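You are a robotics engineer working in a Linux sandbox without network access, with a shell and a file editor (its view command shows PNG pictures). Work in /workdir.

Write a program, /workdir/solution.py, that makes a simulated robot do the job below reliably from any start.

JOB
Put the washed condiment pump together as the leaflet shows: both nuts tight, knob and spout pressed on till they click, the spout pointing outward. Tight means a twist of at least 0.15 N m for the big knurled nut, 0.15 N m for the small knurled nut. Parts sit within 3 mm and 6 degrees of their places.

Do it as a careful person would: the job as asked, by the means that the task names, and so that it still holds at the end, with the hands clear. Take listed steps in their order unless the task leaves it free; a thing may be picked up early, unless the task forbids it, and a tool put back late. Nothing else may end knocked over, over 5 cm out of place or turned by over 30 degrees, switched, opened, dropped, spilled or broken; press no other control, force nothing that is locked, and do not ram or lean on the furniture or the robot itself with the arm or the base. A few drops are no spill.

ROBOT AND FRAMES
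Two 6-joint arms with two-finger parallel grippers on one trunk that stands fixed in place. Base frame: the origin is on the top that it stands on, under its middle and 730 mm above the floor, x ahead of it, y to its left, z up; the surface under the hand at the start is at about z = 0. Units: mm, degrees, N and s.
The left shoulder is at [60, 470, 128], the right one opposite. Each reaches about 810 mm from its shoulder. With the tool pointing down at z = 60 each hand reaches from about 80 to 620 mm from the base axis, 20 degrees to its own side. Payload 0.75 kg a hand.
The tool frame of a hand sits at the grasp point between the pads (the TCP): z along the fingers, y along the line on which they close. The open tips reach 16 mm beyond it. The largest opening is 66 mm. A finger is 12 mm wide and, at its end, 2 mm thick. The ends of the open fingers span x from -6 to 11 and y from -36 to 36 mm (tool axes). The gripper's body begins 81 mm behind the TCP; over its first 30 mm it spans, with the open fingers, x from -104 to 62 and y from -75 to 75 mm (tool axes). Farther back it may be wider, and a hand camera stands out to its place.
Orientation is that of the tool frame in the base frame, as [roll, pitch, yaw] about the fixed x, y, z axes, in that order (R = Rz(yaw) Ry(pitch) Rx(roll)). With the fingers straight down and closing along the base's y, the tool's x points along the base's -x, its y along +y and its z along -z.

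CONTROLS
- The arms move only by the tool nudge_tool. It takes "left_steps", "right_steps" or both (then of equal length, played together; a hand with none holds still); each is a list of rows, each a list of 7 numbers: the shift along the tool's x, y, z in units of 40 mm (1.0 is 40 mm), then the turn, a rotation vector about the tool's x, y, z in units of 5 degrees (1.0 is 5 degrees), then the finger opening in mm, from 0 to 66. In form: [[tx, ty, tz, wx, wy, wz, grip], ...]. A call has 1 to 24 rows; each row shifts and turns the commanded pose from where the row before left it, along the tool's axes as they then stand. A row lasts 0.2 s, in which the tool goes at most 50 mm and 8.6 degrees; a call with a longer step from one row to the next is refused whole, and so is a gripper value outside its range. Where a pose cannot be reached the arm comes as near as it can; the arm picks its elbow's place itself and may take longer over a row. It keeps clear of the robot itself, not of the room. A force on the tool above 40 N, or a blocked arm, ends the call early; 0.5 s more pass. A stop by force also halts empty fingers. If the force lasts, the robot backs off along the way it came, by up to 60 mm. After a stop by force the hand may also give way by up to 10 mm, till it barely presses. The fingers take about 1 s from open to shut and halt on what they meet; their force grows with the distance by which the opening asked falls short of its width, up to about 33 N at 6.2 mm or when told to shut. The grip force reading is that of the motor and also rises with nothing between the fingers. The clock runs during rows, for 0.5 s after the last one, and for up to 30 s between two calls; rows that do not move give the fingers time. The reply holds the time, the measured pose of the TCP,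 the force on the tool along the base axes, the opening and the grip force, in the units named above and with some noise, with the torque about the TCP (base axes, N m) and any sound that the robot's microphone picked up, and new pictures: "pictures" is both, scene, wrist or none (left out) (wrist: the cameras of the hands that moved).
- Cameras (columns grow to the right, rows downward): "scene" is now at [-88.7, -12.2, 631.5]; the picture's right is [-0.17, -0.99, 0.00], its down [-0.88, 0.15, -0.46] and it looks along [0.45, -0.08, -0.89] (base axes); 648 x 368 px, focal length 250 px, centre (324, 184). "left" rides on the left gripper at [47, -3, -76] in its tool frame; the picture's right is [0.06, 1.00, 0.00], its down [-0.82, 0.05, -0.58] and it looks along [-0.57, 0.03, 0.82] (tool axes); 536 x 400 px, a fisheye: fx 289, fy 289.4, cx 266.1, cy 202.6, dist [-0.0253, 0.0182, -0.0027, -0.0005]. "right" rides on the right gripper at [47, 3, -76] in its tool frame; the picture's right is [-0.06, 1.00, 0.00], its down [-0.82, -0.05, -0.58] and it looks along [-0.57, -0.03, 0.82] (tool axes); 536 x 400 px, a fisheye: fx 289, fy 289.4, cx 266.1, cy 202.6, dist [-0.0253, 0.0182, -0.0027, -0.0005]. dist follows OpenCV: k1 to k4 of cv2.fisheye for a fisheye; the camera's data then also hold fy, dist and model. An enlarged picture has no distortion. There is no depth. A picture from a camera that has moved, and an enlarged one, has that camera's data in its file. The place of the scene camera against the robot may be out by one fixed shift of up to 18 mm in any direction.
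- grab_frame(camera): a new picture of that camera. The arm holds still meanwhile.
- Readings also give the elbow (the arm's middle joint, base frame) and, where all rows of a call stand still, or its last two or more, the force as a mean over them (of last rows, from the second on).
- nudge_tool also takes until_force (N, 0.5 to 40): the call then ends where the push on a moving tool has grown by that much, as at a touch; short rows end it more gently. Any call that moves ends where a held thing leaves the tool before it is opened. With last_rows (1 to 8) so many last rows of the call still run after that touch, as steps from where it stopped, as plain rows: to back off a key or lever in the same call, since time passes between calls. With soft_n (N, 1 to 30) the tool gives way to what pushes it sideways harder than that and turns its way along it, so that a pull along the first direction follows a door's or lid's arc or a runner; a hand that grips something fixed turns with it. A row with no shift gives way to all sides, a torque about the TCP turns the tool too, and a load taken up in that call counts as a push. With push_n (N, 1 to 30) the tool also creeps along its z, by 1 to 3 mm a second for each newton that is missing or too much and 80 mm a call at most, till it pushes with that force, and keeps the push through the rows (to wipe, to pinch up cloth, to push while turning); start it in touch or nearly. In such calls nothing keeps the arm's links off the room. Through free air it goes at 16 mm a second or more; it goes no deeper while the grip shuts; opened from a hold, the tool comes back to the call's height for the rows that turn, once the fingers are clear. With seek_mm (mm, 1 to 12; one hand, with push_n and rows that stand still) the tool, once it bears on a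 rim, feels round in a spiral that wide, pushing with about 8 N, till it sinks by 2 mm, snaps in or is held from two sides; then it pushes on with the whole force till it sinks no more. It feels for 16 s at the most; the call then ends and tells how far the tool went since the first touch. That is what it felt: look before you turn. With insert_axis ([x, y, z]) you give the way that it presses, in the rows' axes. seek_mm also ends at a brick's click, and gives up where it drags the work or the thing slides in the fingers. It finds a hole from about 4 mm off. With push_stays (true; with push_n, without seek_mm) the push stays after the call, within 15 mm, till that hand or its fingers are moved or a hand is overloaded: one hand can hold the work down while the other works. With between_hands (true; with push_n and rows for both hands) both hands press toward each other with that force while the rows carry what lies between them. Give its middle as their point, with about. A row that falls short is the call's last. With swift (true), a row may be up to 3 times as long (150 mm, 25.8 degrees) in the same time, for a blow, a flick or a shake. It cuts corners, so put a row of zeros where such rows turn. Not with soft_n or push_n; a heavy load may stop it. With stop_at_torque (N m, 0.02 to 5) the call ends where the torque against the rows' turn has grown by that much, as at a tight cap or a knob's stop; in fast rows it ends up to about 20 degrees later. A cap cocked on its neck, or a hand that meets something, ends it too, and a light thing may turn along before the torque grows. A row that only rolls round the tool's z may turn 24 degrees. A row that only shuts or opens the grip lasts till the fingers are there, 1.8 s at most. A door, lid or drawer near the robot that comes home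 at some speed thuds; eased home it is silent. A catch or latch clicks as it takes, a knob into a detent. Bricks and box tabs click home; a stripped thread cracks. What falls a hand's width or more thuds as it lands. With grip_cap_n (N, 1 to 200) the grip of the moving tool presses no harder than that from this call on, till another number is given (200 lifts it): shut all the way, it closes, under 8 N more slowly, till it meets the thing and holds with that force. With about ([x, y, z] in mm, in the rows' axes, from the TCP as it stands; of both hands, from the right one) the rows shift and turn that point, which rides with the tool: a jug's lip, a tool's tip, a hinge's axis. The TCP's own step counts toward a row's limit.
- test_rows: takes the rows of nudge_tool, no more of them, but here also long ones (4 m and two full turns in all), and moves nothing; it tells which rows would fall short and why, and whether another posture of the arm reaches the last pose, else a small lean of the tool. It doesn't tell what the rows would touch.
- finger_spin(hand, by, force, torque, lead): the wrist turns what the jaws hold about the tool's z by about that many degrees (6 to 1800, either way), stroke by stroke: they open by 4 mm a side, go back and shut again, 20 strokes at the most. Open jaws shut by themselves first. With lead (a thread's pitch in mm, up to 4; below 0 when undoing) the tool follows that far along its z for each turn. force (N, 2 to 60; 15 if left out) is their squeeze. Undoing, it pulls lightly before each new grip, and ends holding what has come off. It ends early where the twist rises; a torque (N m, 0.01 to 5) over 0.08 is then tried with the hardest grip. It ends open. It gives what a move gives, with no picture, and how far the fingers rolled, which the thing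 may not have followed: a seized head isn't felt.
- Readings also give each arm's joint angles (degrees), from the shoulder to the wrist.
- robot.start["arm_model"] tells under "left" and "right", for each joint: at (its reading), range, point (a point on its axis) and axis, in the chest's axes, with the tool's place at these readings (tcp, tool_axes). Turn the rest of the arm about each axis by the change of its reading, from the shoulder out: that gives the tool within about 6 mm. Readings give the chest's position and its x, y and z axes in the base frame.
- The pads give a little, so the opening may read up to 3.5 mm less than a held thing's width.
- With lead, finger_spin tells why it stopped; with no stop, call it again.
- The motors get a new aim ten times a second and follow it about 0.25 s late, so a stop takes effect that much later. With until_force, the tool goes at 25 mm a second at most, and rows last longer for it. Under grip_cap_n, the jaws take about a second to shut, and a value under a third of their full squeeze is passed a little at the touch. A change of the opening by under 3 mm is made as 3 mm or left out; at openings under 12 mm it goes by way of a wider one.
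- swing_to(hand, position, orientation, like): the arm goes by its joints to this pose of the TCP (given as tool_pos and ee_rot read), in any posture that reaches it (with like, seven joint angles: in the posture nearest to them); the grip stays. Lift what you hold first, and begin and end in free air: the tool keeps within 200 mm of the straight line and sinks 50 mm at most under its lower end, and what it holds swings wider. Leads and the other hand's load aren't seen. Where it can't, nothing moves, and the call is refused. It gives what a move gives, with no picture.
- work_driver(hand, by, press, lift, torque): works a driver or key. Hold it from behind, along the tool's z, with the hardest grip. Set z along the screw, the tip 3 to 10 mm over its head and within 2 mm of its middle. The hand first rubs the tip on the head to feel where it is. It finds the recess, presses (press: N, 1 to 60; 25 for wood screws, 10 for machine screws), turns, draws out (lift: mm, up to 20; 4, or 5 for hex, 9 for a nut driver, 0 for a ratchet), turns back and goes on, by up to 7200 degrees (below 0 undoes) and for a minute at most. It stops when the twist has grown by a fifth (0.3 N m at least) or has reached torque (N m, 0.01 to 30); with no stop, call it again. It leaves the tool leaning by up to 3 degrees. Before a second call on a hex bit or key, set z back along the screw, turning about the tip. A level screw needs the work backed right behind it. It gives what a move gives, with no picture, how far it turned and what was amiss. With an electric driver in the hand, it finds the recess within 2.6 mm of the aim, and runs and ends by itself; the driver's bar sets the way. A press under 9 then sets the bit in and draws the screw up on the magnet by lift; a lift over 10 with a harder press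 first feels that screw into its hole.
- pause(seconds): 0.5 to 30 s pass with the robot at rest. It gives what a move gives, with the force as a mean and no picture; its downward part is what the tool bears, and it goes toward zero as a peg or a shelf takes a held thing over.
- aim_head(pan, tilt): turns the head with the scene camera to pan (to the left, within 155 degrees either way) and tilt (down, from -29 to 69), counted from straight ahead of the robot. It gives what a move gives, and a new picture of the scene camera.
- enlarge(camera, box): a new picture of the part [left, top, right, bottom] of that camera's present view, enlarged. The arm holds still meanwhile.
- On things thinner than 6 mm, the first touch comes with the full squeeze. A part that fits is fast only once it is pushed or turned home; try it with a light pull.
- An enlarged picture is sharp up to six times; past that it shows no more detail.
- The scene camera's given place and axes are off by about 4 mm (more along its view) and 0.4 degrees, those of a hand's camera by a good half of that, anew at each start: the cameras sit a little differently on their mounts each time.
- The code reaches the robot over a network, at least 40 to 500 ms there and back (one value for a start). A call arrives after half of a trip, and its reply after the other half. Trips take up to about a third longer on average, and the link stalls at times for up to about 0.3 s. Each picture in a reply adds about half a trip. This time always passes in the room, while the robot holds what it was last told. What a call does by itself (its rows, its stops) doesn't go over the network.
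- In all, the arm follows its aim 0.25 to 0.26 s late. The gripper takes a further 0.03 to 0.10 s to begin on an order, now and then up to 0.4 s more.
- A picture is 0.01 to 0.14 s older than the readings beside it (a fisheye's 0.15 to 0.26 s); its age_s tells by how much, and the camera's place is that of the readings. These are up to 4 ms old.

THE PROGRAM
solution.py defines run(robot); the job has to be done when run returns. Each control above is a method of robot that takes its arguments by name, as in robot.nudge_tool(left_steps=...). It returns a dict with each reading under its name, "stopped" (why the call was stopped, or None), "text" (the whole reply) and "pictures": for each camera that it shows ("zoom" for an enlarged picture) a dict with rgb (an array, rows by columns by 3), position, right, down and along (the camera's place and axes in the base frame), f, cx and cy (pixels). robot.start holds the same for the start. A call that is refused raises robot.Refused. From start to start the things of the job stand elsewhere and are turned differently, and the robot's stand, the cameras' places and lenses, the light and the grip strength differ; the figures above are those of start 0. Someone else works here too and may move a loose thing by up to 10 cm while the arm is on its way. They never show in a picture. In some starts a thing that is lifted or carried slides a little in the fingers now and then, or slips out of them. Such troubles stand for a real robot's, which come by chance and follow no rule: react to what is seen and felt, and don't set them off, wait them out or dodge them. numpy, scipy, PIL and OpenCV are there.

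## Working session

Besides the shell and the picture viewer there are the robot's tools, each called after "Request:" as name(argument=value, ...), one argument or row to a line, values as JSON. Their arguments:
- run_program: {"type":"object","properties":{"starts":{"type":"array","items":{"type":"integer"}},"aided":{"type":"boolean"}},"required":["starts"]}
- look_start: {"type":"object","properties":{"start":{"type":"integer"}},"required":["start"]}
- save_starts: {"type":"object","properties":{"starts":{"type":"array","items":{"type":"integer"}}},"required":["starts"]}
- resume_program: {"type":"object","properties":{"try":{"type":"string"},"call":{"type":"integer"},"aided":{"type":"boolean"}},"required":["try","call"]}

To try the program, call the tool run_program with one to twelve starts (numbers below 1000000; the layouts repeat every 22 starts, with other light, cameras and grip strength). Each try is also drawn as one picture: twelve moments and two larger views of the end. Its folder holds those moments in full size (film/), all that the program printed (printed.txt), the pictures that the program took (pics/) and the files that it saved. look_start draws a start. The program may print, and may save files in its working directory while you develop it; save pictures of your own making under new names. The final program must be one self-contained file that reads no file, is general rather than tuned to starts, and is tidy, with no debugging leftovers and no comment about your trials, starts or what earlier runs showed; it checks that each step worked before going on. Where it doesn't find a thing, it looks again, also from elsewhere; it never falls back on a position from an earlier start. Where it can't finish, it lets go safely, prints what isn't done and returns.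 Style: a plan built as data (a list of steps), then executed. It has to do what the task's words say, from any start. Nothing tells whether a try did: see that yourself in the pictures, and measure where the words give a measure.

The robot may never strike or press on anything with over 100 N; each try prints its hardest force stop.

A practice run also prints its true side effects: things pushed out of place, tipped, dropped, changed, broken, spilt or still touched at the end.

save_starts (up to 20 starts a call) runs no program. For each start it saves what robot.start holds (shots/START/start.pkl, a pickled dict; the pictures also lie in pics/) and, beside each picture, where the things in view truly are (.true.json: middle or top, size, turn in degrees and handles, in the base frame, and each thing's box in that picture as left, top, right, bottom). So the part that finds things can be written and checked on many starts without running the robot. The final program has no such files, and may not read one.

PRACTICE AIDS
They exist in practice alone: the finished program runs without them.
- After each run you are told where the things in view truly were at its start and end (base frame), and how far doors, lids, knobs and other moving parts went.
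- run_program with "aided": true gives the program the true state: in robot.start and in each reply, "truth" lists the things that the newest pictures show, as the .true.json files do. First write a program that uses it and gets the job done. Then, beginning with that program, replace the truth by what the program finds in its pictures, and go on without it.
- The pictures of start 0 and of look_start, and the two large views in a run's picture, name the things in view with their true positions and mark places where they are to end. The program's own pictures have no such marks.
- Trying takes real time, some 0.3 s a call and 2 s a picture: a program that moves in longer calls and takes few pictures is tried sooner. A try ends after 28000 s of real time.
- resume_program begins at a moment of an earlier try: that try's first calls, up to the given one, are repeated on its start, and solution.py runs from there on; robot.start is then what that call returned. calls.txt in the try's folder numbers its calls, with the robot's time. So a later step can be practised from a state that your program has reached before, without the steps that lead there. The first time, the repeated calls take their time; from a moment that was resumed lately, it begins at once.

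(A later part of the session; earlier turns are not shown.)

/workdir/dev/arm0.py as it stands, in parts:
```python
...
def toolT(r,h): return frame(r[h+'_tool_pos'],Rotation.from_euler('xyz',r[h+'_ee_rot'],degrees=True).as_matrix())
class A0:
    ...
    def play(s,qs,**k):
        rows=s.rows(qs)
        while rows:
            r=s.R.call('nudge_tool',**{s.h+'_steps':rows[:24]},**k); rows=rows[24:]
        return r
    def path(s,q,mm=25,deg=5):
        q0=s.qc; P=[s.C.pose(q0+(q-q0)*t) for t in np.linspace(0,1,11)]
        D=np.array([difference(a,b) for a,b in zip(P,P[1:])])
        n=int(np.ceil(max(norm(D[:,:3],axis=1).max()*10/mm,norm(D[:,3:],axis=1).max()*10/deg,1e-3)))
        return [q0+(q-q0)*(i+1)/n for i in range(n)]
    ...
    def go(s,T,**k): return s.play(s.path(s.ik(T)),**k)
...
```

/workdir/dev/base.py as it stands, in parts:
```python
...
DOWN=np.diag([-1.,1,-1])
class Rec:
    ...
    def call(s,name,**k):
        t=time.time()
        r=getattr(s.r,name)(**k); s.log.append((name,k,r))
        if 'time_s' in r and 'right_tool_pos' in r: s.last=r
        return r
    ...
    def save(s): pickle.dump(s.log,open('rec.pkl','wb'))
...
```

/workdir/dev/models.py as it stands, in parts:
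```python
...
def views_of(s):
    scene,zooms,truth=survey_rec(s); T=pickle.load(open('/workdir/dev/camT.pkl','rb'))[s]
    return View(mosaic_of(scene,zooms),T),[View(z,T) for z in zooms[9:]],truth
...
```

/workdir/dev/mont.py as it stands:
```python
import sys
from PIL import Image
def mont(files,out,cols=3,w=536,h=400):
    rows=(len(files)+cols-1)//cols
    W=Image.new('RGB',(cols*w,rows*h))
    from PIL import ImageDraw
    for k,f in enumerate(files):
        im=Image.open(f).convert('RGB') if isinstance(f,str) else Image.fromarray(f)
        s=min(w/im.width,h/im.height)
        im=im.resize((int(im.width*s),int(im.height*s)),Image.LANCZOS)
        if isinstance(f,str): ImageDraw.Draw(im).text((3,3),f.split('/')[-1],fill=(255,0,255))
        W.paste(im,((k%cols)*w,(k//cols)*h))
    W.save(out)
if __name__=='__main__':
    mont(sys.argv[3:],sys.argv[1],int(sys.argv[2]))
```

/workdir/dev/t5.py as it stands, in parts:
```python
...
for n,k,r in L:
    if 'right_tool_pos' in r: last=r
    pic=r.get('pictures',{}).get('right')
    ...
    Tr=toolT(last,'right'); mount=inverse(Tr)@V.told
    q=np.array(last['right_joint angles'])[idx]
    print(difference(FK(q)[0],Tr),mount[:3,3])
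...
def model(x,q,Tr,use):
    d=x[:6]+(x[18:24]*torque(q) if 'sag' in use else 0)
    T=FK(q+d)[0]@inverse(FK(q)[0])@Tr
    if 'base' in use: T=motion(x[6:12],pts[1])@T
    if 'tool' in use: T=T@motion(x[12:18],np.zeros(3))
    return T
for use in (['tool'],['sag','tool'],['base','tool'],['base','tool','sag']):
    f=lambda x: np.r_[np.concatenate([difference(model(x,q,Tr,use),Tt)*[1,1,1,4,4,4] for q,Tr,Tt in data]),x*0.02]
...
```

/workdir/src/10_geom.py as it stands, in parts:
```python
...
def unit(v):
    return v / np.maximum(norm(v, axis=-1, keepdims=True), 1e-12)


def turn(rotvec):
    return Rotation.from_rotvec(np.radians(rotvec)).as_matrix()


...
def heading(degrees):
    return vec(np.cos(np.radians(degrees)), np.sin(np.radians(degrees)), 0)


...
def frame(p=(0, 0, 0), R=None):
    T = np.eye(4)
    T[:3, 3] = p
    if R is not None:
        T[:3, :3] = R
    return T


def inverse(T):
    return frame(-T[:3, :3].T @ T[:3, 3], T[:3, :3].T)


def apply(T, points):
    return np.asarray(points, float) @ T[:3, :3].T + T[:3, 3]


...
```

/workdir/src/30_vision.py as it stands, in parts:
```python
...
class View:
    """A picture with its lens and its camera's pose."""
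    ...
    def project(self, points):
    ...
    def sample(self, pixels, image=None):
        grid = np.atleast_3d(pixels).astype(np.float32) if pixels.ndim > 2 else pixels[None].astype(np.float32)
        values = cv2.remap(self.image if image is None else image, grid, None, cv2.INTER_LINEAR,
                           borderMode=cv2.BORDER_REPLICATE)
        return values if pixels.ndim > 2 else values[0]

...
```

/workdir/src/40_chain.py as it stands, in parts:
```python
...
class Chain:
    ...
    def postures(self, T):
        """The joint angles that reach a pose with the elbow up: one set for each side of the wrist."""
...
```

View /workdir/pics/a.png

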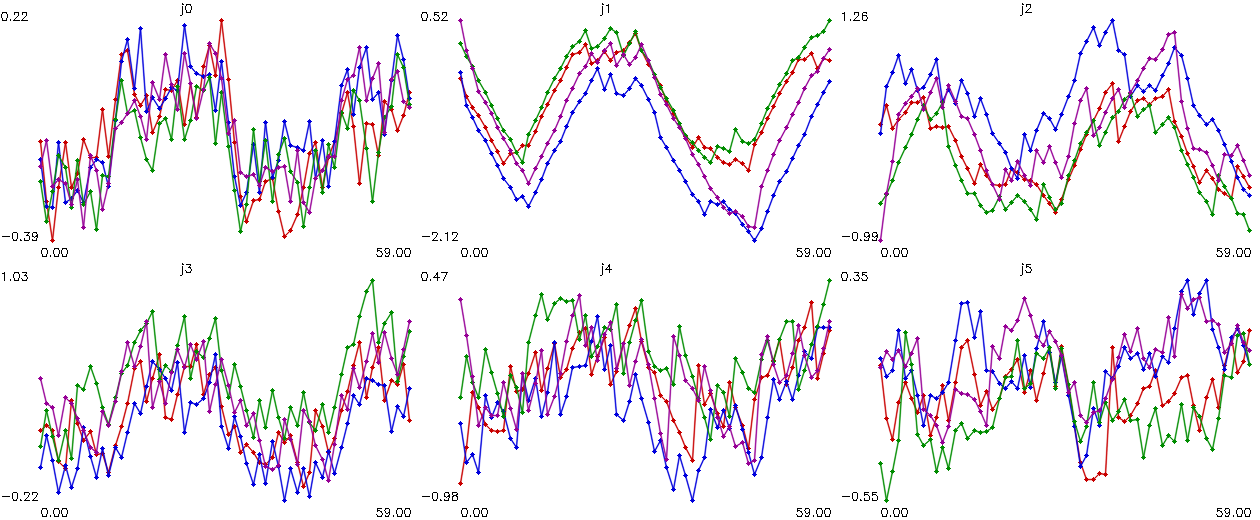

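```bash
cd /workdir/dev; python - <<'E'
import numpy as np,glob
np.set_printoptions(precision=2,suppress=True,linewidth=170)
D=np.vstack([np.load(f) for f in sorted(glob.glob('../runs/013_*/loop.npy'))])
k=np.arange(len(D))%60
ok=((k>=22)&(k<30))|((k>=41)&(k<48))|((k>=8)&(k<12))
lag=D[:,:6]-D[:,6:12]
inc=lag[1:]-lag[:-1]; I=inc[ok[1:]]
print(I.std(0)); print(np.corrcoef(I.T))
o2=ok[2:]&ok[1:-1]
print('lag1',[round(np.corrcoef(inc[1:][o2,j],inc[:-1][o2,j])[0,1],2) for j in range(6)])
print(np.c_[D[12:48,6:12]-D[11:47,6:12],D[12:48,12:]])
E
```

```text
[0.1  0.13 0.17 0.17 0.21 0.1 ]
[[ 1.   -0.17  0.2  -0.57 -0.2   0.8 ]
 [-0.17  1.   -0.82  0.36  0.75 -0.29]
 [ 0.2  -0.82  1.   -0.4  -0.9   0.29]
 [-0.57  0.36 -0.4   1.    0.4  -0.49]
 [-0.2   0.75 -0.9   0.4   1.   -0.33]
 [ 0.8  -0.29  0.29 -0.49 -0.33  1.  ]]
lag1 [np.float64(-0.51), np.float64(-0.22), np.float64(-0.33), np.float64(-0.43), np.float64(-0.39), np.float64(-0.5)]
[[-0.01 -0.02  0.   -0.    0.01 -0.    3.6   3.4   0.3  13.  ]
 [ 0.03 -0.03  0.01  0.04  0.4   0.01  1.    1.   -2.3  13.7 ]
 [ 0.14 -0.   -0.03  0.02  0.01  0.12 -0.3  -0.1  -2.5  14.5 ]
 [ 0.27 -0.02  0.   -0.05 -0.02  0.29  1.5   1.3  -0.2  15.3 ]
 [ 0.18  0.04 -0.34  0.11  0.37  0.28 -4.2  -3.6  -3.3  16.1 ]
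 [ 0.12 -0.   -0.04  0.38  0.1   0.09 -3.8  -3.2  -3.   16.9 ]
 [ 0.25 -0.01 -0.06  0.02  0.02  0.23 -4.   -4.2  -3.4  17.7 ]
 [ 0.11  0.13 -0.14  0.01  0.04  0.1  -4.2  -3.9  -3.1  18.5 ]
 [ 0.08  0.05 -0.16  0.51  0.13  0.06 -4.6  -3.9  -1.5  19.3 ]
 [ 0.15  0.37 -0.32  0.16  0.45  0.12 -4.   -3.5  -3.1  20.  ]
 [ 0.12  0.11 -0.11  0.01  0.03  0.11 -4.3  -5.2  -2.9  20.8 ]
 [ 0.27  0.05 -0.08 -0.01  0.02  0.29 -4.3  -4.   -1.7  21.6 ]
 [ 0.04  0.26 -0.14  0.15  0.46  0.06 -4.3  -4.4  -2.8  22.4 ]
 [ 0.24  0.04 -0.11  0.03  0.07  0.27 -3.9  -3.3  -1.5  23.2 ]
 [ 0.01  0.13 -0.03  0.43 -0.04  0.04 -3.2  -3.4  -2.   24.  ]
 [ 0.09  0.06 -0.07  0.04  0.03  0.04 -4.7  -4.4  -2.7  24.7 ]
 [ 0.23  0.04 -0.05  0.11  0.04  0.31 -4.5  -4.3  -2.1  25.5 ]
 [-0.    0.35 -0.28  0.37  0.37 -0.02 -4.8  -5.1  -2.5  26.3 ]
 [ 0.02  0.02 -0.05  0.01  0.02  0.01 -3.9  -4.7  -2.9  27.1 ]
 [ 0.03 -0.04  0.   -0.2  -0.12  0.02 -1.1  -1.    0.2  27.9 ]
 [-0.   -0.01 -0.01  0.    0.01  0.    0.    0.3   0.9  28.7 ]
 [-0.08  0.03 -0.01 -0.2  -0.11 -0.08  1.1   1.    0.2  29.5 ]
 [-0.21 -0.01  0.01 -0.1  -0.03 -0.15  0.1   2.2   0.5  30.2 ]
 [-0.15 -0.03  0.03 -0.09 -0.07 -0.17  0.5   0.3  -0.2  31.  ]
 [-0.2   0.   -0.02 -0.14 -0.05 -0.15  2.8   3.7   2.3  31.8 ]
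 [-0.16 -0.01  0.06 -0.19 -0.07 -0.67  4.9   4.4   2.1  32.6 ]
 [-0.06 -0.27  0.75 -0.29 -0.77  0.14  1.9   1.9  -1.1  33.6 ]
 [-0.08 -0.03  0.   -0.09  0.11 -0.14  2.4   1.7  -2.3  34.4 ]
 [-0.17 -0.15 -0.01 -0.19 -0.22 -0.17  5.    5.9   2.2  35.1 ]
 [-0.19 -0.03  0.04  0.   -0.02 -0.2   6.1   5.8   2.2  35.9 ]
 [-0.23 -0.1   0.12 -0.01 -0.06 -0.21  6.    5.    1.6  36.7 ]
 [-0.24 -0.13  0.22 -0.23 -0.44 -0.16  6.2   6.7   2.   37.5 ]
 [-0.18 -0.21  0.09 -0.5   0.02 -0.21  5.9   5.4   1.5  38.3 ]
 [-0.02 -0.1   0.13 -0.06 -0.03 -0.01  5.4   6.    1.8  39.1 ]
 [-0.23 -0.06  0.08 -0.   -0.   -0.17  4.5   4.    0.6  39.9 ]
 [-0.2  -0.46  0.48 -0.23 -0.47 -0.18  5.2   6.1   2.   40.6 ]]
```

```bash
cd /workdir; cat > solution.py <<'E'
import sys; sys.path.insert(0,'/workdir/dev')
from arm0 import *
def run(robot):
    R=Rec(robot); A=A0(R,'right')
    r=R.call('aim_head',pan=-8,tilt=62); V=View(r['pictures']['scene'])
    def zoom(P,w=162,h=92):
        u,v=V.project(P)[0]
        u=int(np.clip(u-w/2,0,648-w)); v=int(np.clip(v-h/2,0,368-h))
        return R.call('enlarge',camera='scene',box=[u,v,u+w,v+h])
    p=vec(190,-100,300); los=unit(p-V.eye)
    zt=unit(np.cross(los,Z))*-1; up=unit(np.cross(los,zt))
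    print(los,zt,up)
    for xt in (los,up,-los,-up):
        T=frame(p+zt*80,np.c_[xt,np.cross(zt,xt),zt])
        print(A.C.postures(T))
        A.go(T); zoom(apply(T,(0,0,-80)),324,184); zoom(apply(T,(0,0,-35)),162,92)
        if xt is los:
            A.grip=0; A.play([A.qc]); zoom(apply(T,(0,0,-35)),162,92); A.grip=66; A.play([A.qc])
    A.go(frame((220,-120,250),DOWN))
    for g in (66,47,30,12,0):
        A.grip=g; A.play([A.qc]); R.call('pause',seconds=0.5); R.call('enlarge',camera='right',box=[116,50,416,350])
    R.save()
E
```

```text
(no output)
```

Request:
run_program(
  starts=[0],
  aided=true,
)

```text
start 0: the program ran to its end; ended at 49 s after 35 calls; force stops 0; side effects: none; picture: runs/014_start0/film.png
truly, at the start (base frame, mm): pump body middle [364.0, -208.0, 64.0], turned -5.0 degrees; inlet ball middle [406.0, -9.0, 18.0], turned 36.0 degrees; outlet ball middle [464.0, -43.0, 7.0], turned -135.0 degrees; spring middle [428.0, 75.0, 37.0], turned -17.0 degrees; plunger middle [116.0, 1.0, 49.0], turned -24.0 degrees; cover plate middle [451.0, -407.0, 24.0], turned -91.0 degrees; portion collar middle [267.0, -455.0, 16.0], turned 30.0 degrees; portion collar middle [467.0, -265.0, 8.0], turned 19.0 degrees; big knurled nut middle [231.0, -126.0, 11.0], turned -151.0 degrees; small knurled nut middle [331.0, -313.0, 15.0], turned -177.0 degrees; plunger knob middle [213.0, -224.0, 13.0], turned 66.0 degrees; pump spout middle [511.0, 121.0, 17.0], turned 95.0 degrees; divider middle [334.0, 380.0, 36.0], turned -90.0 degrees; dispenser lid middle [439.0, 540.0, 18.0], turned -90.0 degrees; divider middle [334.0, 347.0, 36.0], turned -90.0 degrees; label dispenser middle [304.0, 540.0, 35.0], turned -90.0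 degrees
truly, at the end (base frame, mm): pump body middle [364.0, -208.0, 64.0], turned -5.0 degrees; inlet ball middle [406.0, -9.0, 18.0], turned 36.0 degrees; outlet ball middle [464.0, -43.0, 7.0], turned -135.0 degrees; spring middle [428.0, 75.0, 37.0], turned -17.0 degrees; plunger middle [116.0, 1.0, 49.0], turned -24.0 degrees; cover plate middle [451.0, -407.0, 24.0], turned -91.0 degrees; portion collar middle [267.0, -455.0, 16.0], turned 30.0 degrees; big knurled nut middle [231.0, -126.0, 11.0], turned -151.0 degrees; small knurled nut middle [331.0, -313.0, 15.0], turned -177.0 degrees; plunger knob middle [213.0, -224.0, 13.0], turned 66.0 degrees; pump spout middle [511.0, 121.0, 17.0], turned 95.0 degrees; divider middle [334.0, 380.0, 36.0], turned -90.0 degrees; dispenser lid middle [439.0, 540.0, 18.0], turned -90.0 degrees; divider middle [334.0, 347.0, 36.0], turned -90.0 degrees; label dispenser middle [304.0, 540.0, 35.0], turned -90.0 degrees; divider middle [334.0, 314.0, 36.0], turned -90.0 degrees
[ 0.63 -0.2  -0.75] [ 0.31  0.95 -0.  ] [ 0.72 -0.23  0.66]
[array([ 70.01, -10.5 , 127.  , 175.36,  26.58, 142.89]), array([ 70.01, -10.5 , 127.  ,  -4.64, -26.58, -37.11])]
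[array([ 70.01, -10.5 , 127.  , 175.36,  26.58,  52.89]), array([  70.01,  -10.5 ,  127.  ,   -4.64,  -26.58, -127.11])]
[array([ 70.01, -10.5 , 127.  , 175.36,  26.58, -37.11]), array([ 70.01, -10.5 , 127.  ,  -4.64, -26.58, 142.89])]
[array([  70.01,  -10.5 ,  127.  ,  175.36,   26.58, -127.11]), array([ 70.01, -10.5 , 127.  ,  -4.64, -26.58,  52.89])]
```

```bash
cd /workdir/runs/014_start0; ls pics/*.png | tr '\n' ' '; python ../../dev/mont.py ../../pics/a.png 3 $(ls pics/*zoom*.png | head -9)
```

```text
pics/000_left.png pics/000_right.png pics/000_scene.png pics/001_scene.png pics/005_zoom.png pics/006_zoom.png pics/008_zoom.png pics/012_zoom.png pics/013_zoom.png pics/019_zoom.png pics/020_zoom.png pics/023_zoom.png pics/024_zoom.png pics/029_zoom.png pics/032_zoom.png pics/036_zoom.png pics/039_zoom.png pics/042_zoom.png 
```

View /workdir/pics/a.png

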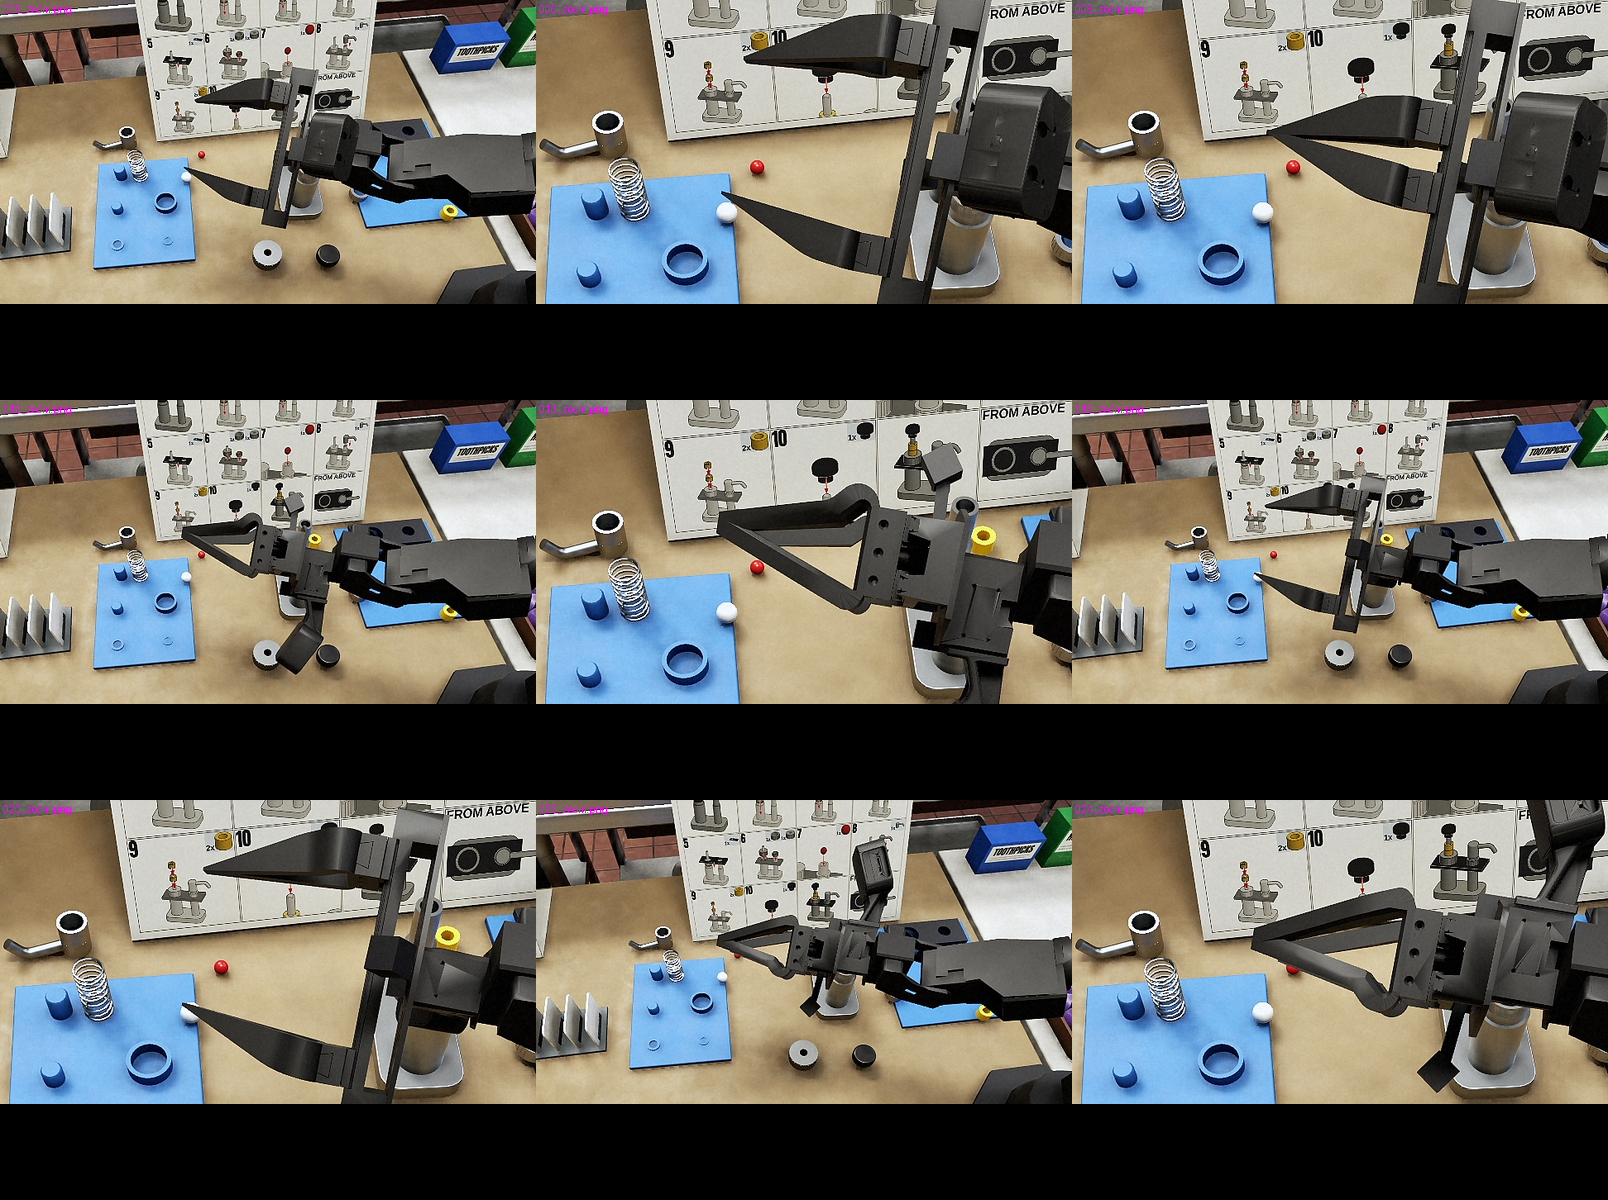

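```bash
cd /workdir/dev; cat > t9.py <<'E'
import io,contextlib
with contextlib.redirect_stdout(io.StringIO()):
    exec(open('t5.py').read().replace("(['tool'],['sag','tool'],['base','tool'],['base','tool','sag'])","(['base','tool'],)"))
xcal=r.x; print(xcal.reshape(4,6))
L=pickle.load(open('/workdir/runs/014_start0/rec.pkl','rb'))
Tc=pickle.load(open('camT.pkl','rb'))[0]
out=[];wr=[]
for n,k,r in L:
    if 'right_tool_pos' in r: last=r
    if n=='enlarge':
        q=np.array(last['right_joint angles'])[idx]; Tr=toolT(last,'right')
        if k['camera']=='scene': out.append((View(r['pictures']['zoom'],Tc),model(xcal,q,Tr,['base'])))
        else: wr.append((View(r['pictures']['zoom']),Tr,last['right_width']))
def rect(V,T,ax,off,zr,ur,s):
    zz,uu=np.meshgrid(np.arange(zr[0],zr[1],1/s),np.arange(ur[0],ur[1],1/s))
    P=np.zeros(zz.shape+(3,)); P[...,2]=zz; P[...,ax]=uu; P[...,1-ax]=off
    px=V.project(apply(T,P.reshape(-1,3))).reshape(zz.shape+(2,))
    im=(255*(np.clip(V.sample(px),0,255)/255)**0.6).astype(np.uint8).copy()
    g=10 if s>3 else 20
    for z in range(zr[0],zr[1],g):
        cv2.line(im,(int((z-zr[0])*s),0),(int((z-zr[0])*s),im.shape[0]),(255,0,0) if z==0 else (0,200,200),1); cv2.putText(im,str(z),(int((z-zr[0])*s)+2,10),0,0.35,(255,0,255),1)
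    for u in range(ur[0],ur[1],g):
        cv2.line(im,(0,int((u-ur[0])*s)),(im.shape[1],int((u-ur[0])*s)),(255,0,0) if u==0 else (0,200,200),1); cv2.putText(im,str(u),(0,int((u-ur[0])*s)-2),0,0.35,(255,0,255),1)
    return im
ims=[rect(*out[2],1,0,(-110,30),(-50,50),5),rect(*out[4],0,-36,(-110,30),(-50,50),5),rect(*out[0],1,0,(-240,40),(-100,100),2.5),rect(*out[3],0,0,(-240,40),(-120,80),2.5)]
mont(ims,'../pics/a.png',2,700,500)
mont([np.clip(255*(v.image/255)**.6,0,255).astype(np.uint8) for v,_,_ in wr],'../pics/b.png',3,500,500)
print([w for _,_,w in wr],wr[0][0].focal, inverse(wr[0][1])@wr[0][0].T)
E
python t9.py
```

```text
[[-0.59 -0.06  0.01  3.17 -0.96  0.51]
 [-4.82 -2.34  2.49  0.09  0.03 -0.59]
 [ 0.87  2.41 -2.85  0.05 -0.07  1.09]
 [ 0.    0.    0.    0.    0.    0.  ]]
[66.0, 46.9, 29.9, 11.9, 0.0] [412.9 412.9] [[ -0.06  -0.82  -0.57  46.8 ]
 [  1.    -0.05  -0.03   3.9 ]
 [  0.    -0.57   0.82 -74.79]
 [  0.     0.     0.     1.  ]]
```

View /workdir/pics/a.png

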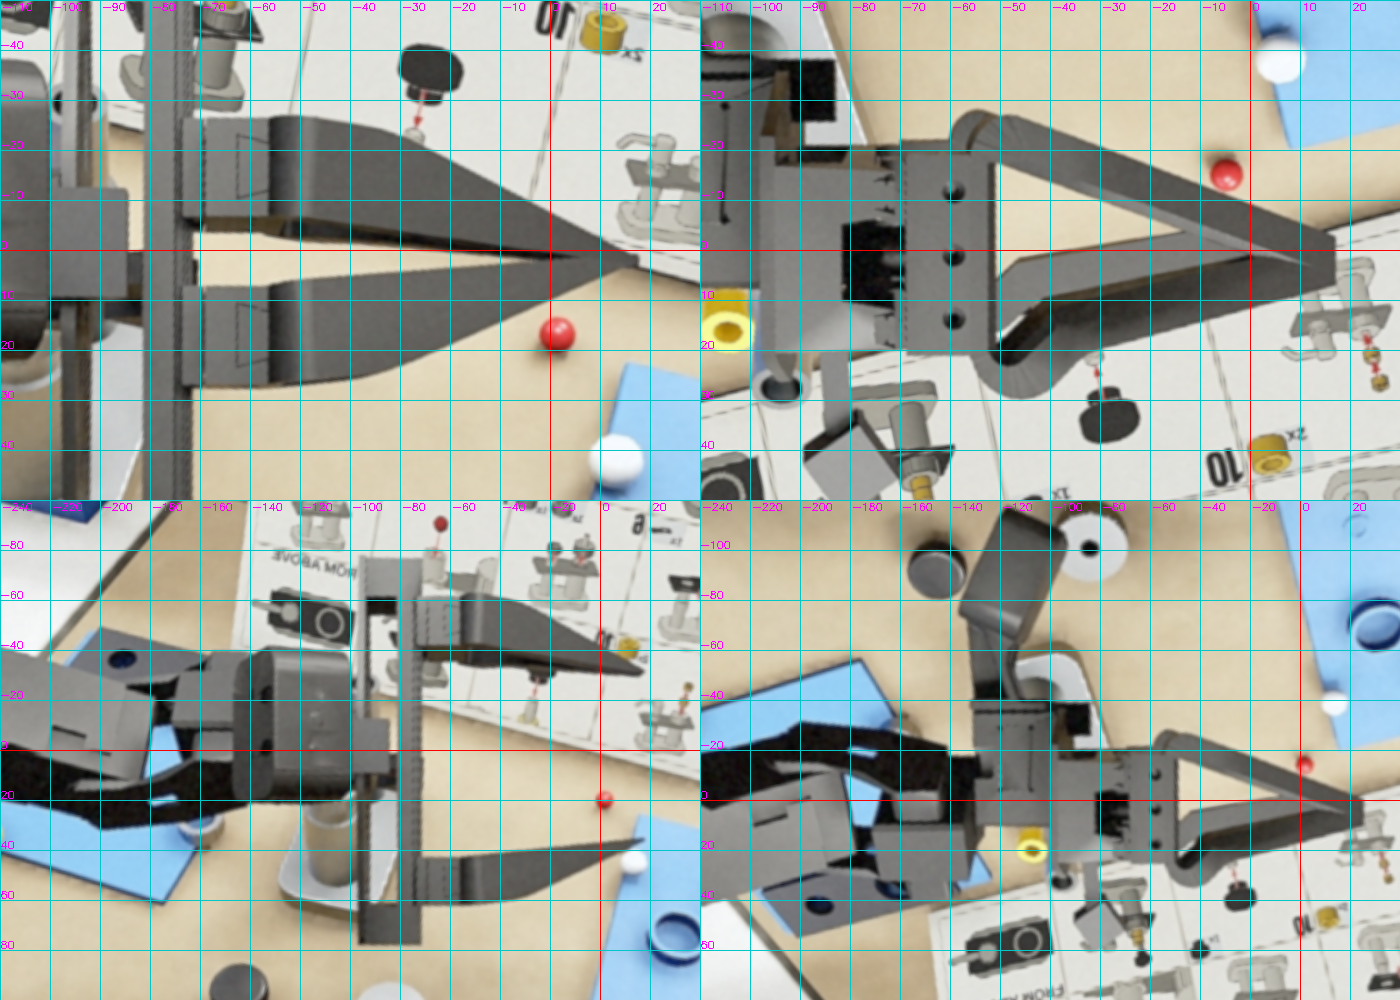

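View /workdir/pics/b.png

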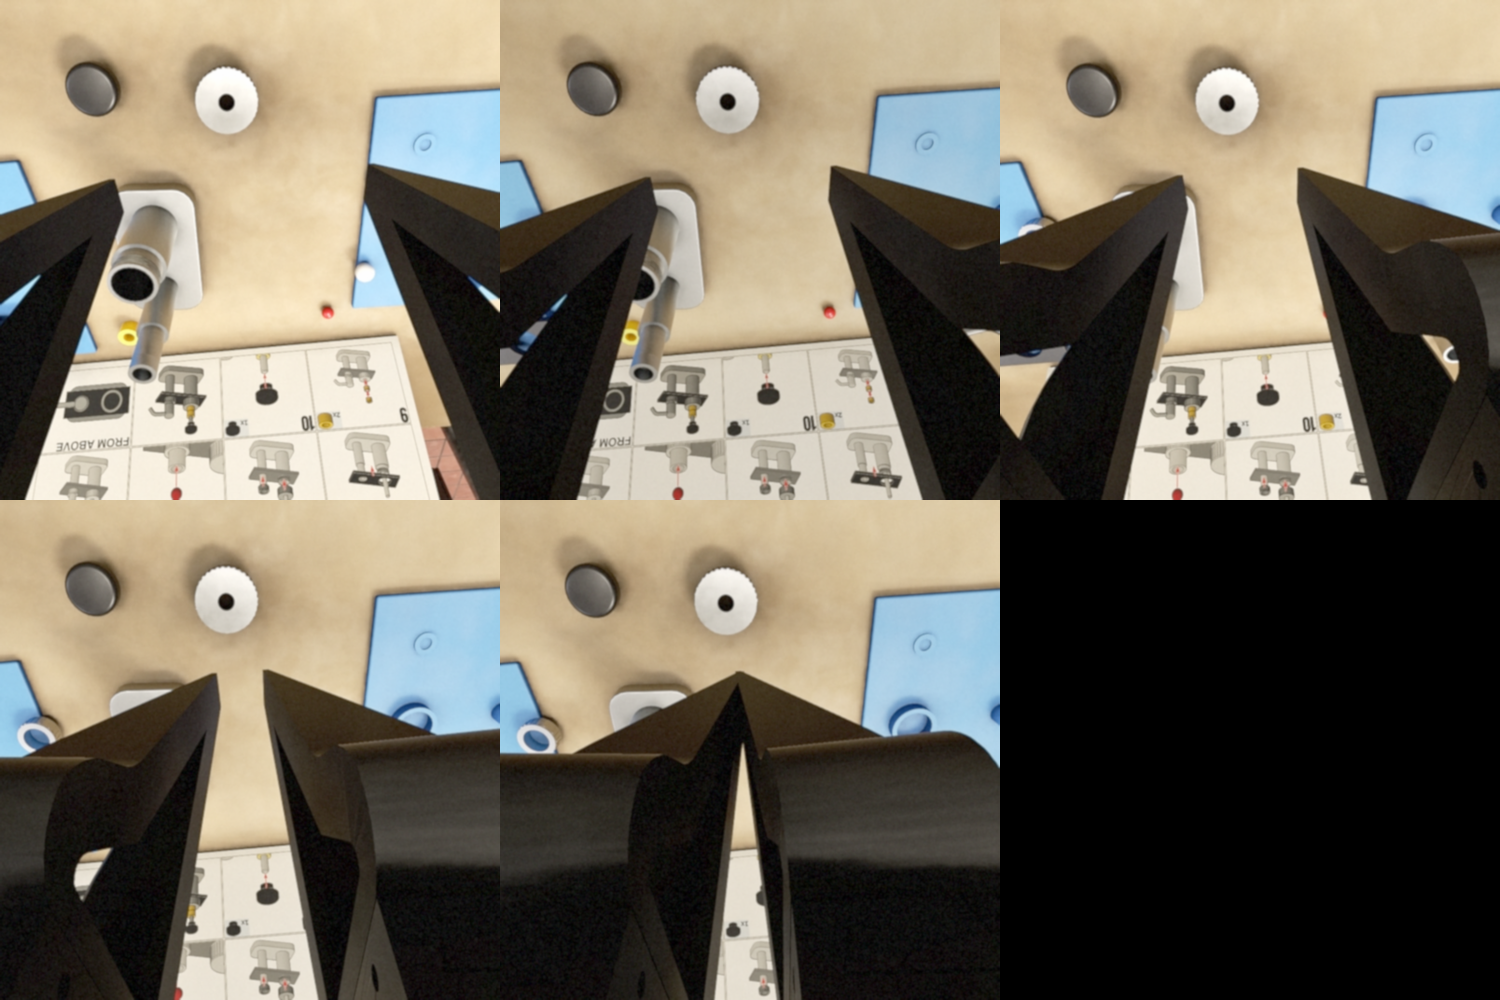

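```bash
cd /workdir/dev; cat > t10.py <<'E'
from models import *
ims=[]
for s in range(20):
    M,Zs,truth=views_of(s)
    o={t['name']:t for t in truth}
    b=o['pump body']; c=np.array(b['centre'][:2]); h=heading(b['yaw'])[:2]
    lf=[t for t in truth if t['name']=='leaflet']
    print(s,b['centre'][:2],b['yaw'],'barrel r %.0f riser r %.0f'%(norm(c-33*h-(60,-470)),norm(c+37*h-(60,-470))),[(t['centre'],t['size'],t['yaw']) for t in lf][:1],[ (t['name'],t['size']) for t in truth if 'board' in t['name']])
    for nm in ('spring','pump spout'):
        if nm in o and s in (0,1,4,5,9,12,13,14,15):
            for V in Zs[2:]:
                p=V.project(o[nm]['centre'])[0]
                if norm(p-V.size/2)<30:
                    u,v=p.astype(int); ims.append(cv2.resize(np.clip(V.image[v-110:v+110,u-110:u+110],0,255).astype(np.uint8),(440,440),interpolation=cv2.INTER_CUBIC)); break
mont(ims,'../pics/a.png',6,330,330)
E
python t10.py
```

```text
0 [364.0, -208.0] -5.0 barrel r 379 riser r 428 [] [('drying board', [190.0, 230.0, 20.0])]
1 [254.0, -155.0] -93.0 barrel r 399 riser r 338 [([558.0, 540.0, 133.0], [420.0, 193.0, 265.0], -90.0)] [('drying board', [190.0, 230.0, 20.0])]
2 [366.0, -185.0] -77.0 barrel r 436 riser r 401 [] [('drying board', [190.0, 230.0, 20.0])]
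3 [345.0, -238.0] 62.0 barrel r 337 riser r 402 [([558.0, 490.0, 133.0], [420.0, 193.0, 265.0], -90.0)] [('drying board', [190.0, 230.0, 20.0])]
4 [175.0, -127.0] 92.0 barrel r 331 riser r 397 [([607.0, 540.0, 133.0], [420.0, 193.0, 265.0], -90.0)] [('drying board', [190.0, 230.0, 20.0])]
5 [360.0, -182.0] 160.0 barrel r 431 riser r 401 [] [('drying board', [190.0, 230.0, 20.0])]
6 [297.0, -144.0] -32.0 barrel r 402 riser r 407 [] [('peg board', [170.0, 220.0, 32.0]), ('drying board', [190.0, 230.0, 20.0])]
7 [334.0, -219.0] 178.0 barrel r 396 riser r 346 [] [('drying board', [190.0, 230.0, 20.0])]
8 [431.0, -140.0] -96.0 barrel r 521 riser r 470 [] [('peg board', [170.0, 220.0, 32.0]), ('drying board', [190.0, 230.0, 20.0])]
9 [408.0, -107.0] 176.0 barrel r 525 riser r 480 [] [('drying board', [190.0, 230.0, 20.0])]
10 [337.0, -157.0] 119.0 barrel r 408 riser r 432 [([607.0, 540.0, 133.0], [420.0, 193.0, 265.0], -90.0)] [('drying board', [190.0, 230.0, 20.0])]
11 [342.0, -180.0] -90.0 barrel r 429 riser r 379 [] [('peg board', [170.0, 220.0, 32.0])]
12 [399.0, -200.0] 36.0 barrel r 400 riser r 470 [] [('drying board', [190.0, 230.0, 20.0])]
13 [319.0, -139.0] 148.0 barrel r 425 riser r 418 [] [('drying board', [190.0, 230.0, 20.0])]
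14 [352.0, -171.0] -74.0 barrel r 435 riser r 401 [] []
15 [277.0, -132.0] 168.0 barrel r 414 riser r 390 [] [('peg board', [170.0, 220.0, 32.0]), ('drying board', [190.0, 230.0, 20.0])]
16 [420.0, -140.0] -8.0 barrel r 468 riser r 513 [] [('peg board', [170.0, 220.0, 32.0])]
17 [420.0, -192.0] 145.0 barrel r 466 riser r 445 [] [('drying board', [190.0, 230.0, 20.0])]
18 [344.0, -170.0] -90.0 barrel r 438 riser r 387 [] [('drying board', [190.0, 230.0, 20.0])]
19 [338.0, -191.0] -88.0 barrel r 417 riser r 370 [] [('drying board', [190.0, 230.0, 20.0])]
```

View /workdir/pics/a.png

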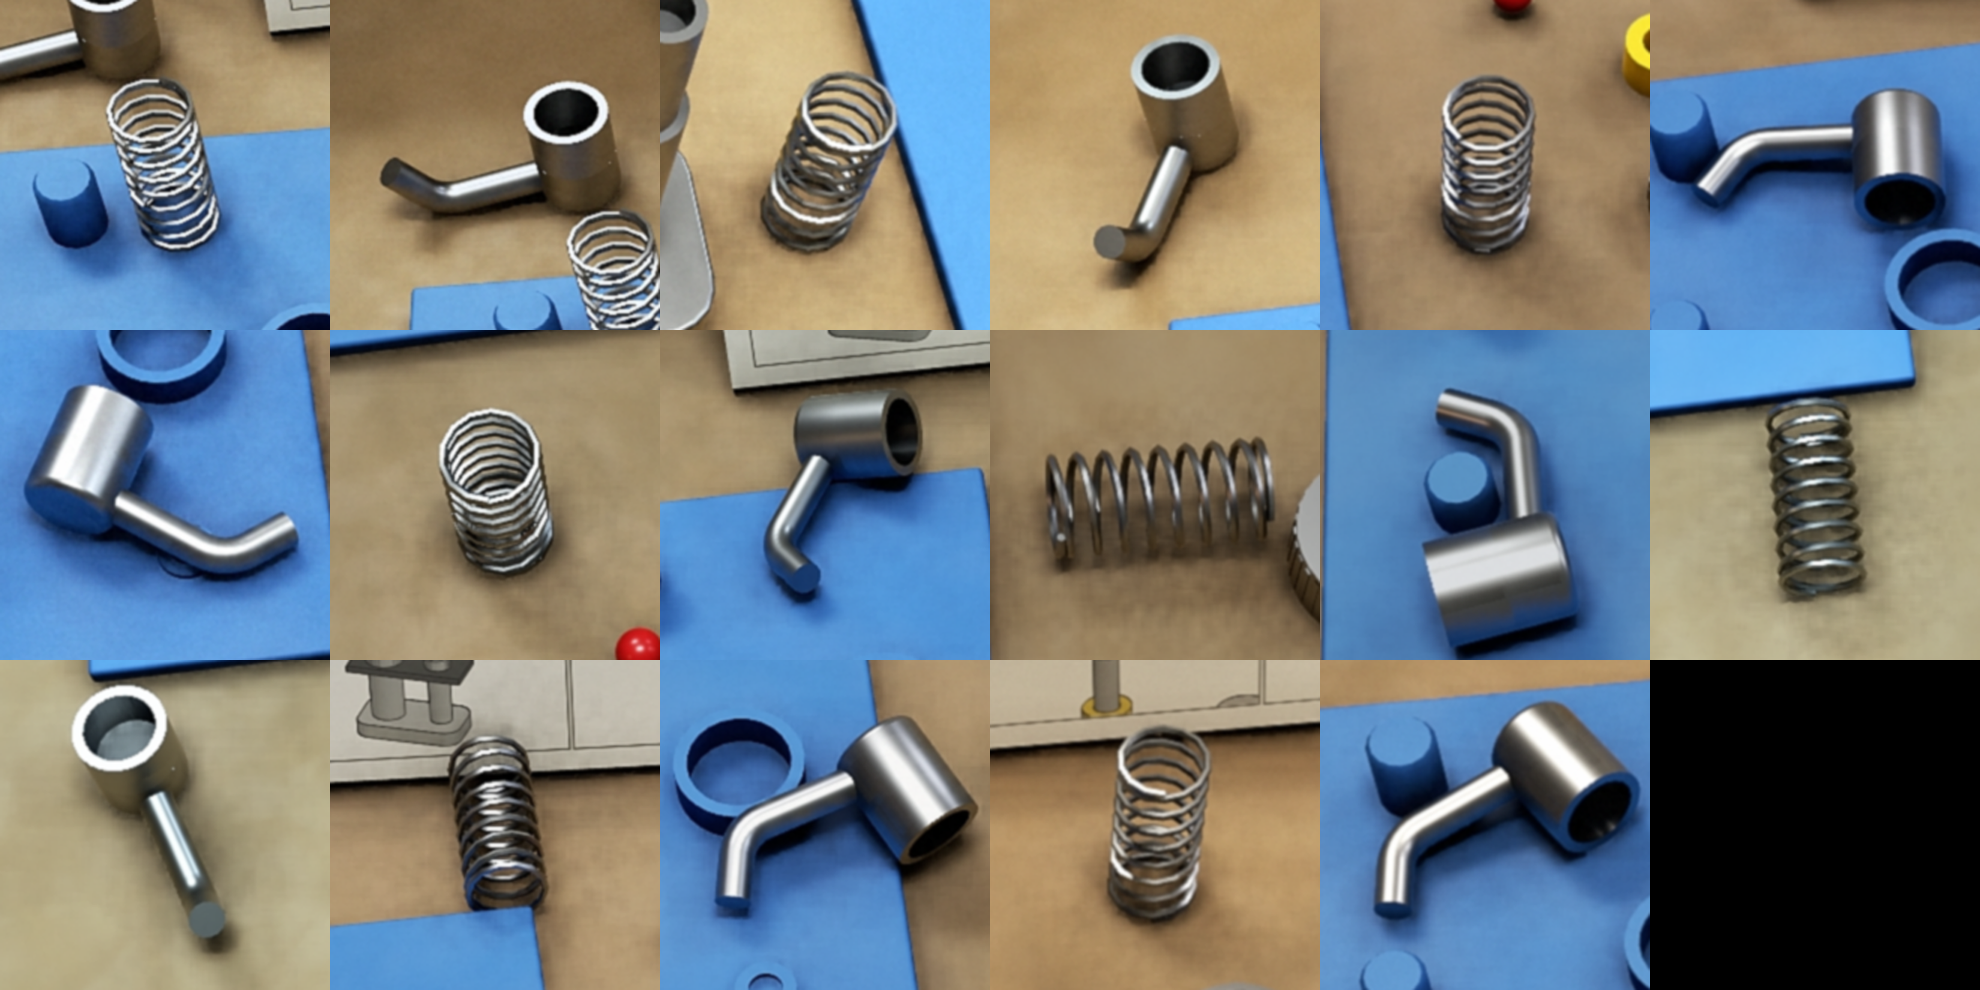

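```bash
cd /workdir/dev; cat > t11.py <<'E'
from models import *
def rect(V,T,z,xr,yr,s,g=20):
    xx,yy=np.meshgrid(np.arange(xr[0],xr[1],1/s),np.arange(yr[1],yr[0],-1/s))
    P=np.dstack([xx,yy,np.full_like(xx,z)])
    px=V.project(apply(T,P.reshape(-1,3))).reshape(xx.shape+(2,))
    im=(255*(np.clip(V.sample(px),0,255)/255)**0.7).astype(np.uint8).copy()
    for x in range(xr[0],xr[1],g):
        u=int((x-xr[0])*s); cv2.line(im,(u,0),(u,im.shape[0]),(255,0,0) if x==0 else (255,255,255),1); cv2.putText(im,str(x),(u+2,10),0,0.35,(255,0,255),1)
    for y in range(yr[0],yr[1],g):
        v=int((yr[1]-y)*s); cv2.line(im,(0,v),(im.shape[1],v),(255,0,0) if y==0 else (255,255,255),1); cv2.putText(im,str(y),(0,v-2),0,0.35,(255,0,255),1)
    return im
if __name__=='__main__':
  ims=[]
  for s,nm,z in((6,'peg board',8),(16,'peg board',8),(15,'peg board',8),(0,'drying board',20),(6,'drying board',20),(15,'drying board',20)):
    M,Zs,truth=views_of(s); o=[t for t in truth if t['name']==nm][0]
    T=frame((*o['centre'][:2],0),turn(Z*o['yaw'])); print(o,[apply(inverse(T),t['centre']) for t in truth if t['name']=='cover plate'])
    ims.append(rect(M,T,z,(-100,110),(-120,130),2.6))
  mont(ims,'../pics/a.png',3,550,650)
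E
python t11.py
```

```text
{'name': 'peg board', 'centre': [344.0, 35.0, 16.0], 'size': [170.0, 220.0, 32.0], 'yaw': -90.0, 'tilt': 0, 'foot_top_z': [0.0, 32.0]} [array([440.,  93.,  24.])]
{'name': 'peg board', 'centre': [344.0, 35.0, 16.0], 'size': [170.0, 220.0, 32.0], 'yaw': -90.0, 'tilt': 0, 'foot_top_z': [0.0, 32.0]} [array([403.,  98.,  24.])]
{'name': 'peg board', 'centre': [320.0, 29.0, 16.0], 'size': [170.0, 220.0, 32.0], 'yaw': -92.0, 'tilt': 0, 'foot_top_z': [0.0, 32.0]} [array([419.97, 122.73,  24.  ])]
{'name': 'drying board', 'centre': [377.0, -406.0, 10.0], 'size': [190.0, 230.0, 20.0], 'yaw': -91.0, 'tilt': 0, 'foot_top_z': [0.0, 20.0]} [array([-0.29, 74.01, 24.  ])]
{'name': 'drying board', 'centre': [363.0, -403.0, 10.0], 'size': [190.0, 230.0, 20.0], 'yaw': -92.0, 'tilt': 0, 'foot_top_z': [0.0, 20.0]} [array([-0.58, 74.02, 24.  ])]
{'name': 'drying board', 'centre': [355.0, -398.0, 10.0], 'size': [190.0, 230.0, 20.0], 'yaw': -88.0, 'tilt': 0, 'foot_top_z': [0.0, 20.0]} [array([-0.45, 73.06, 24.  ])]
```

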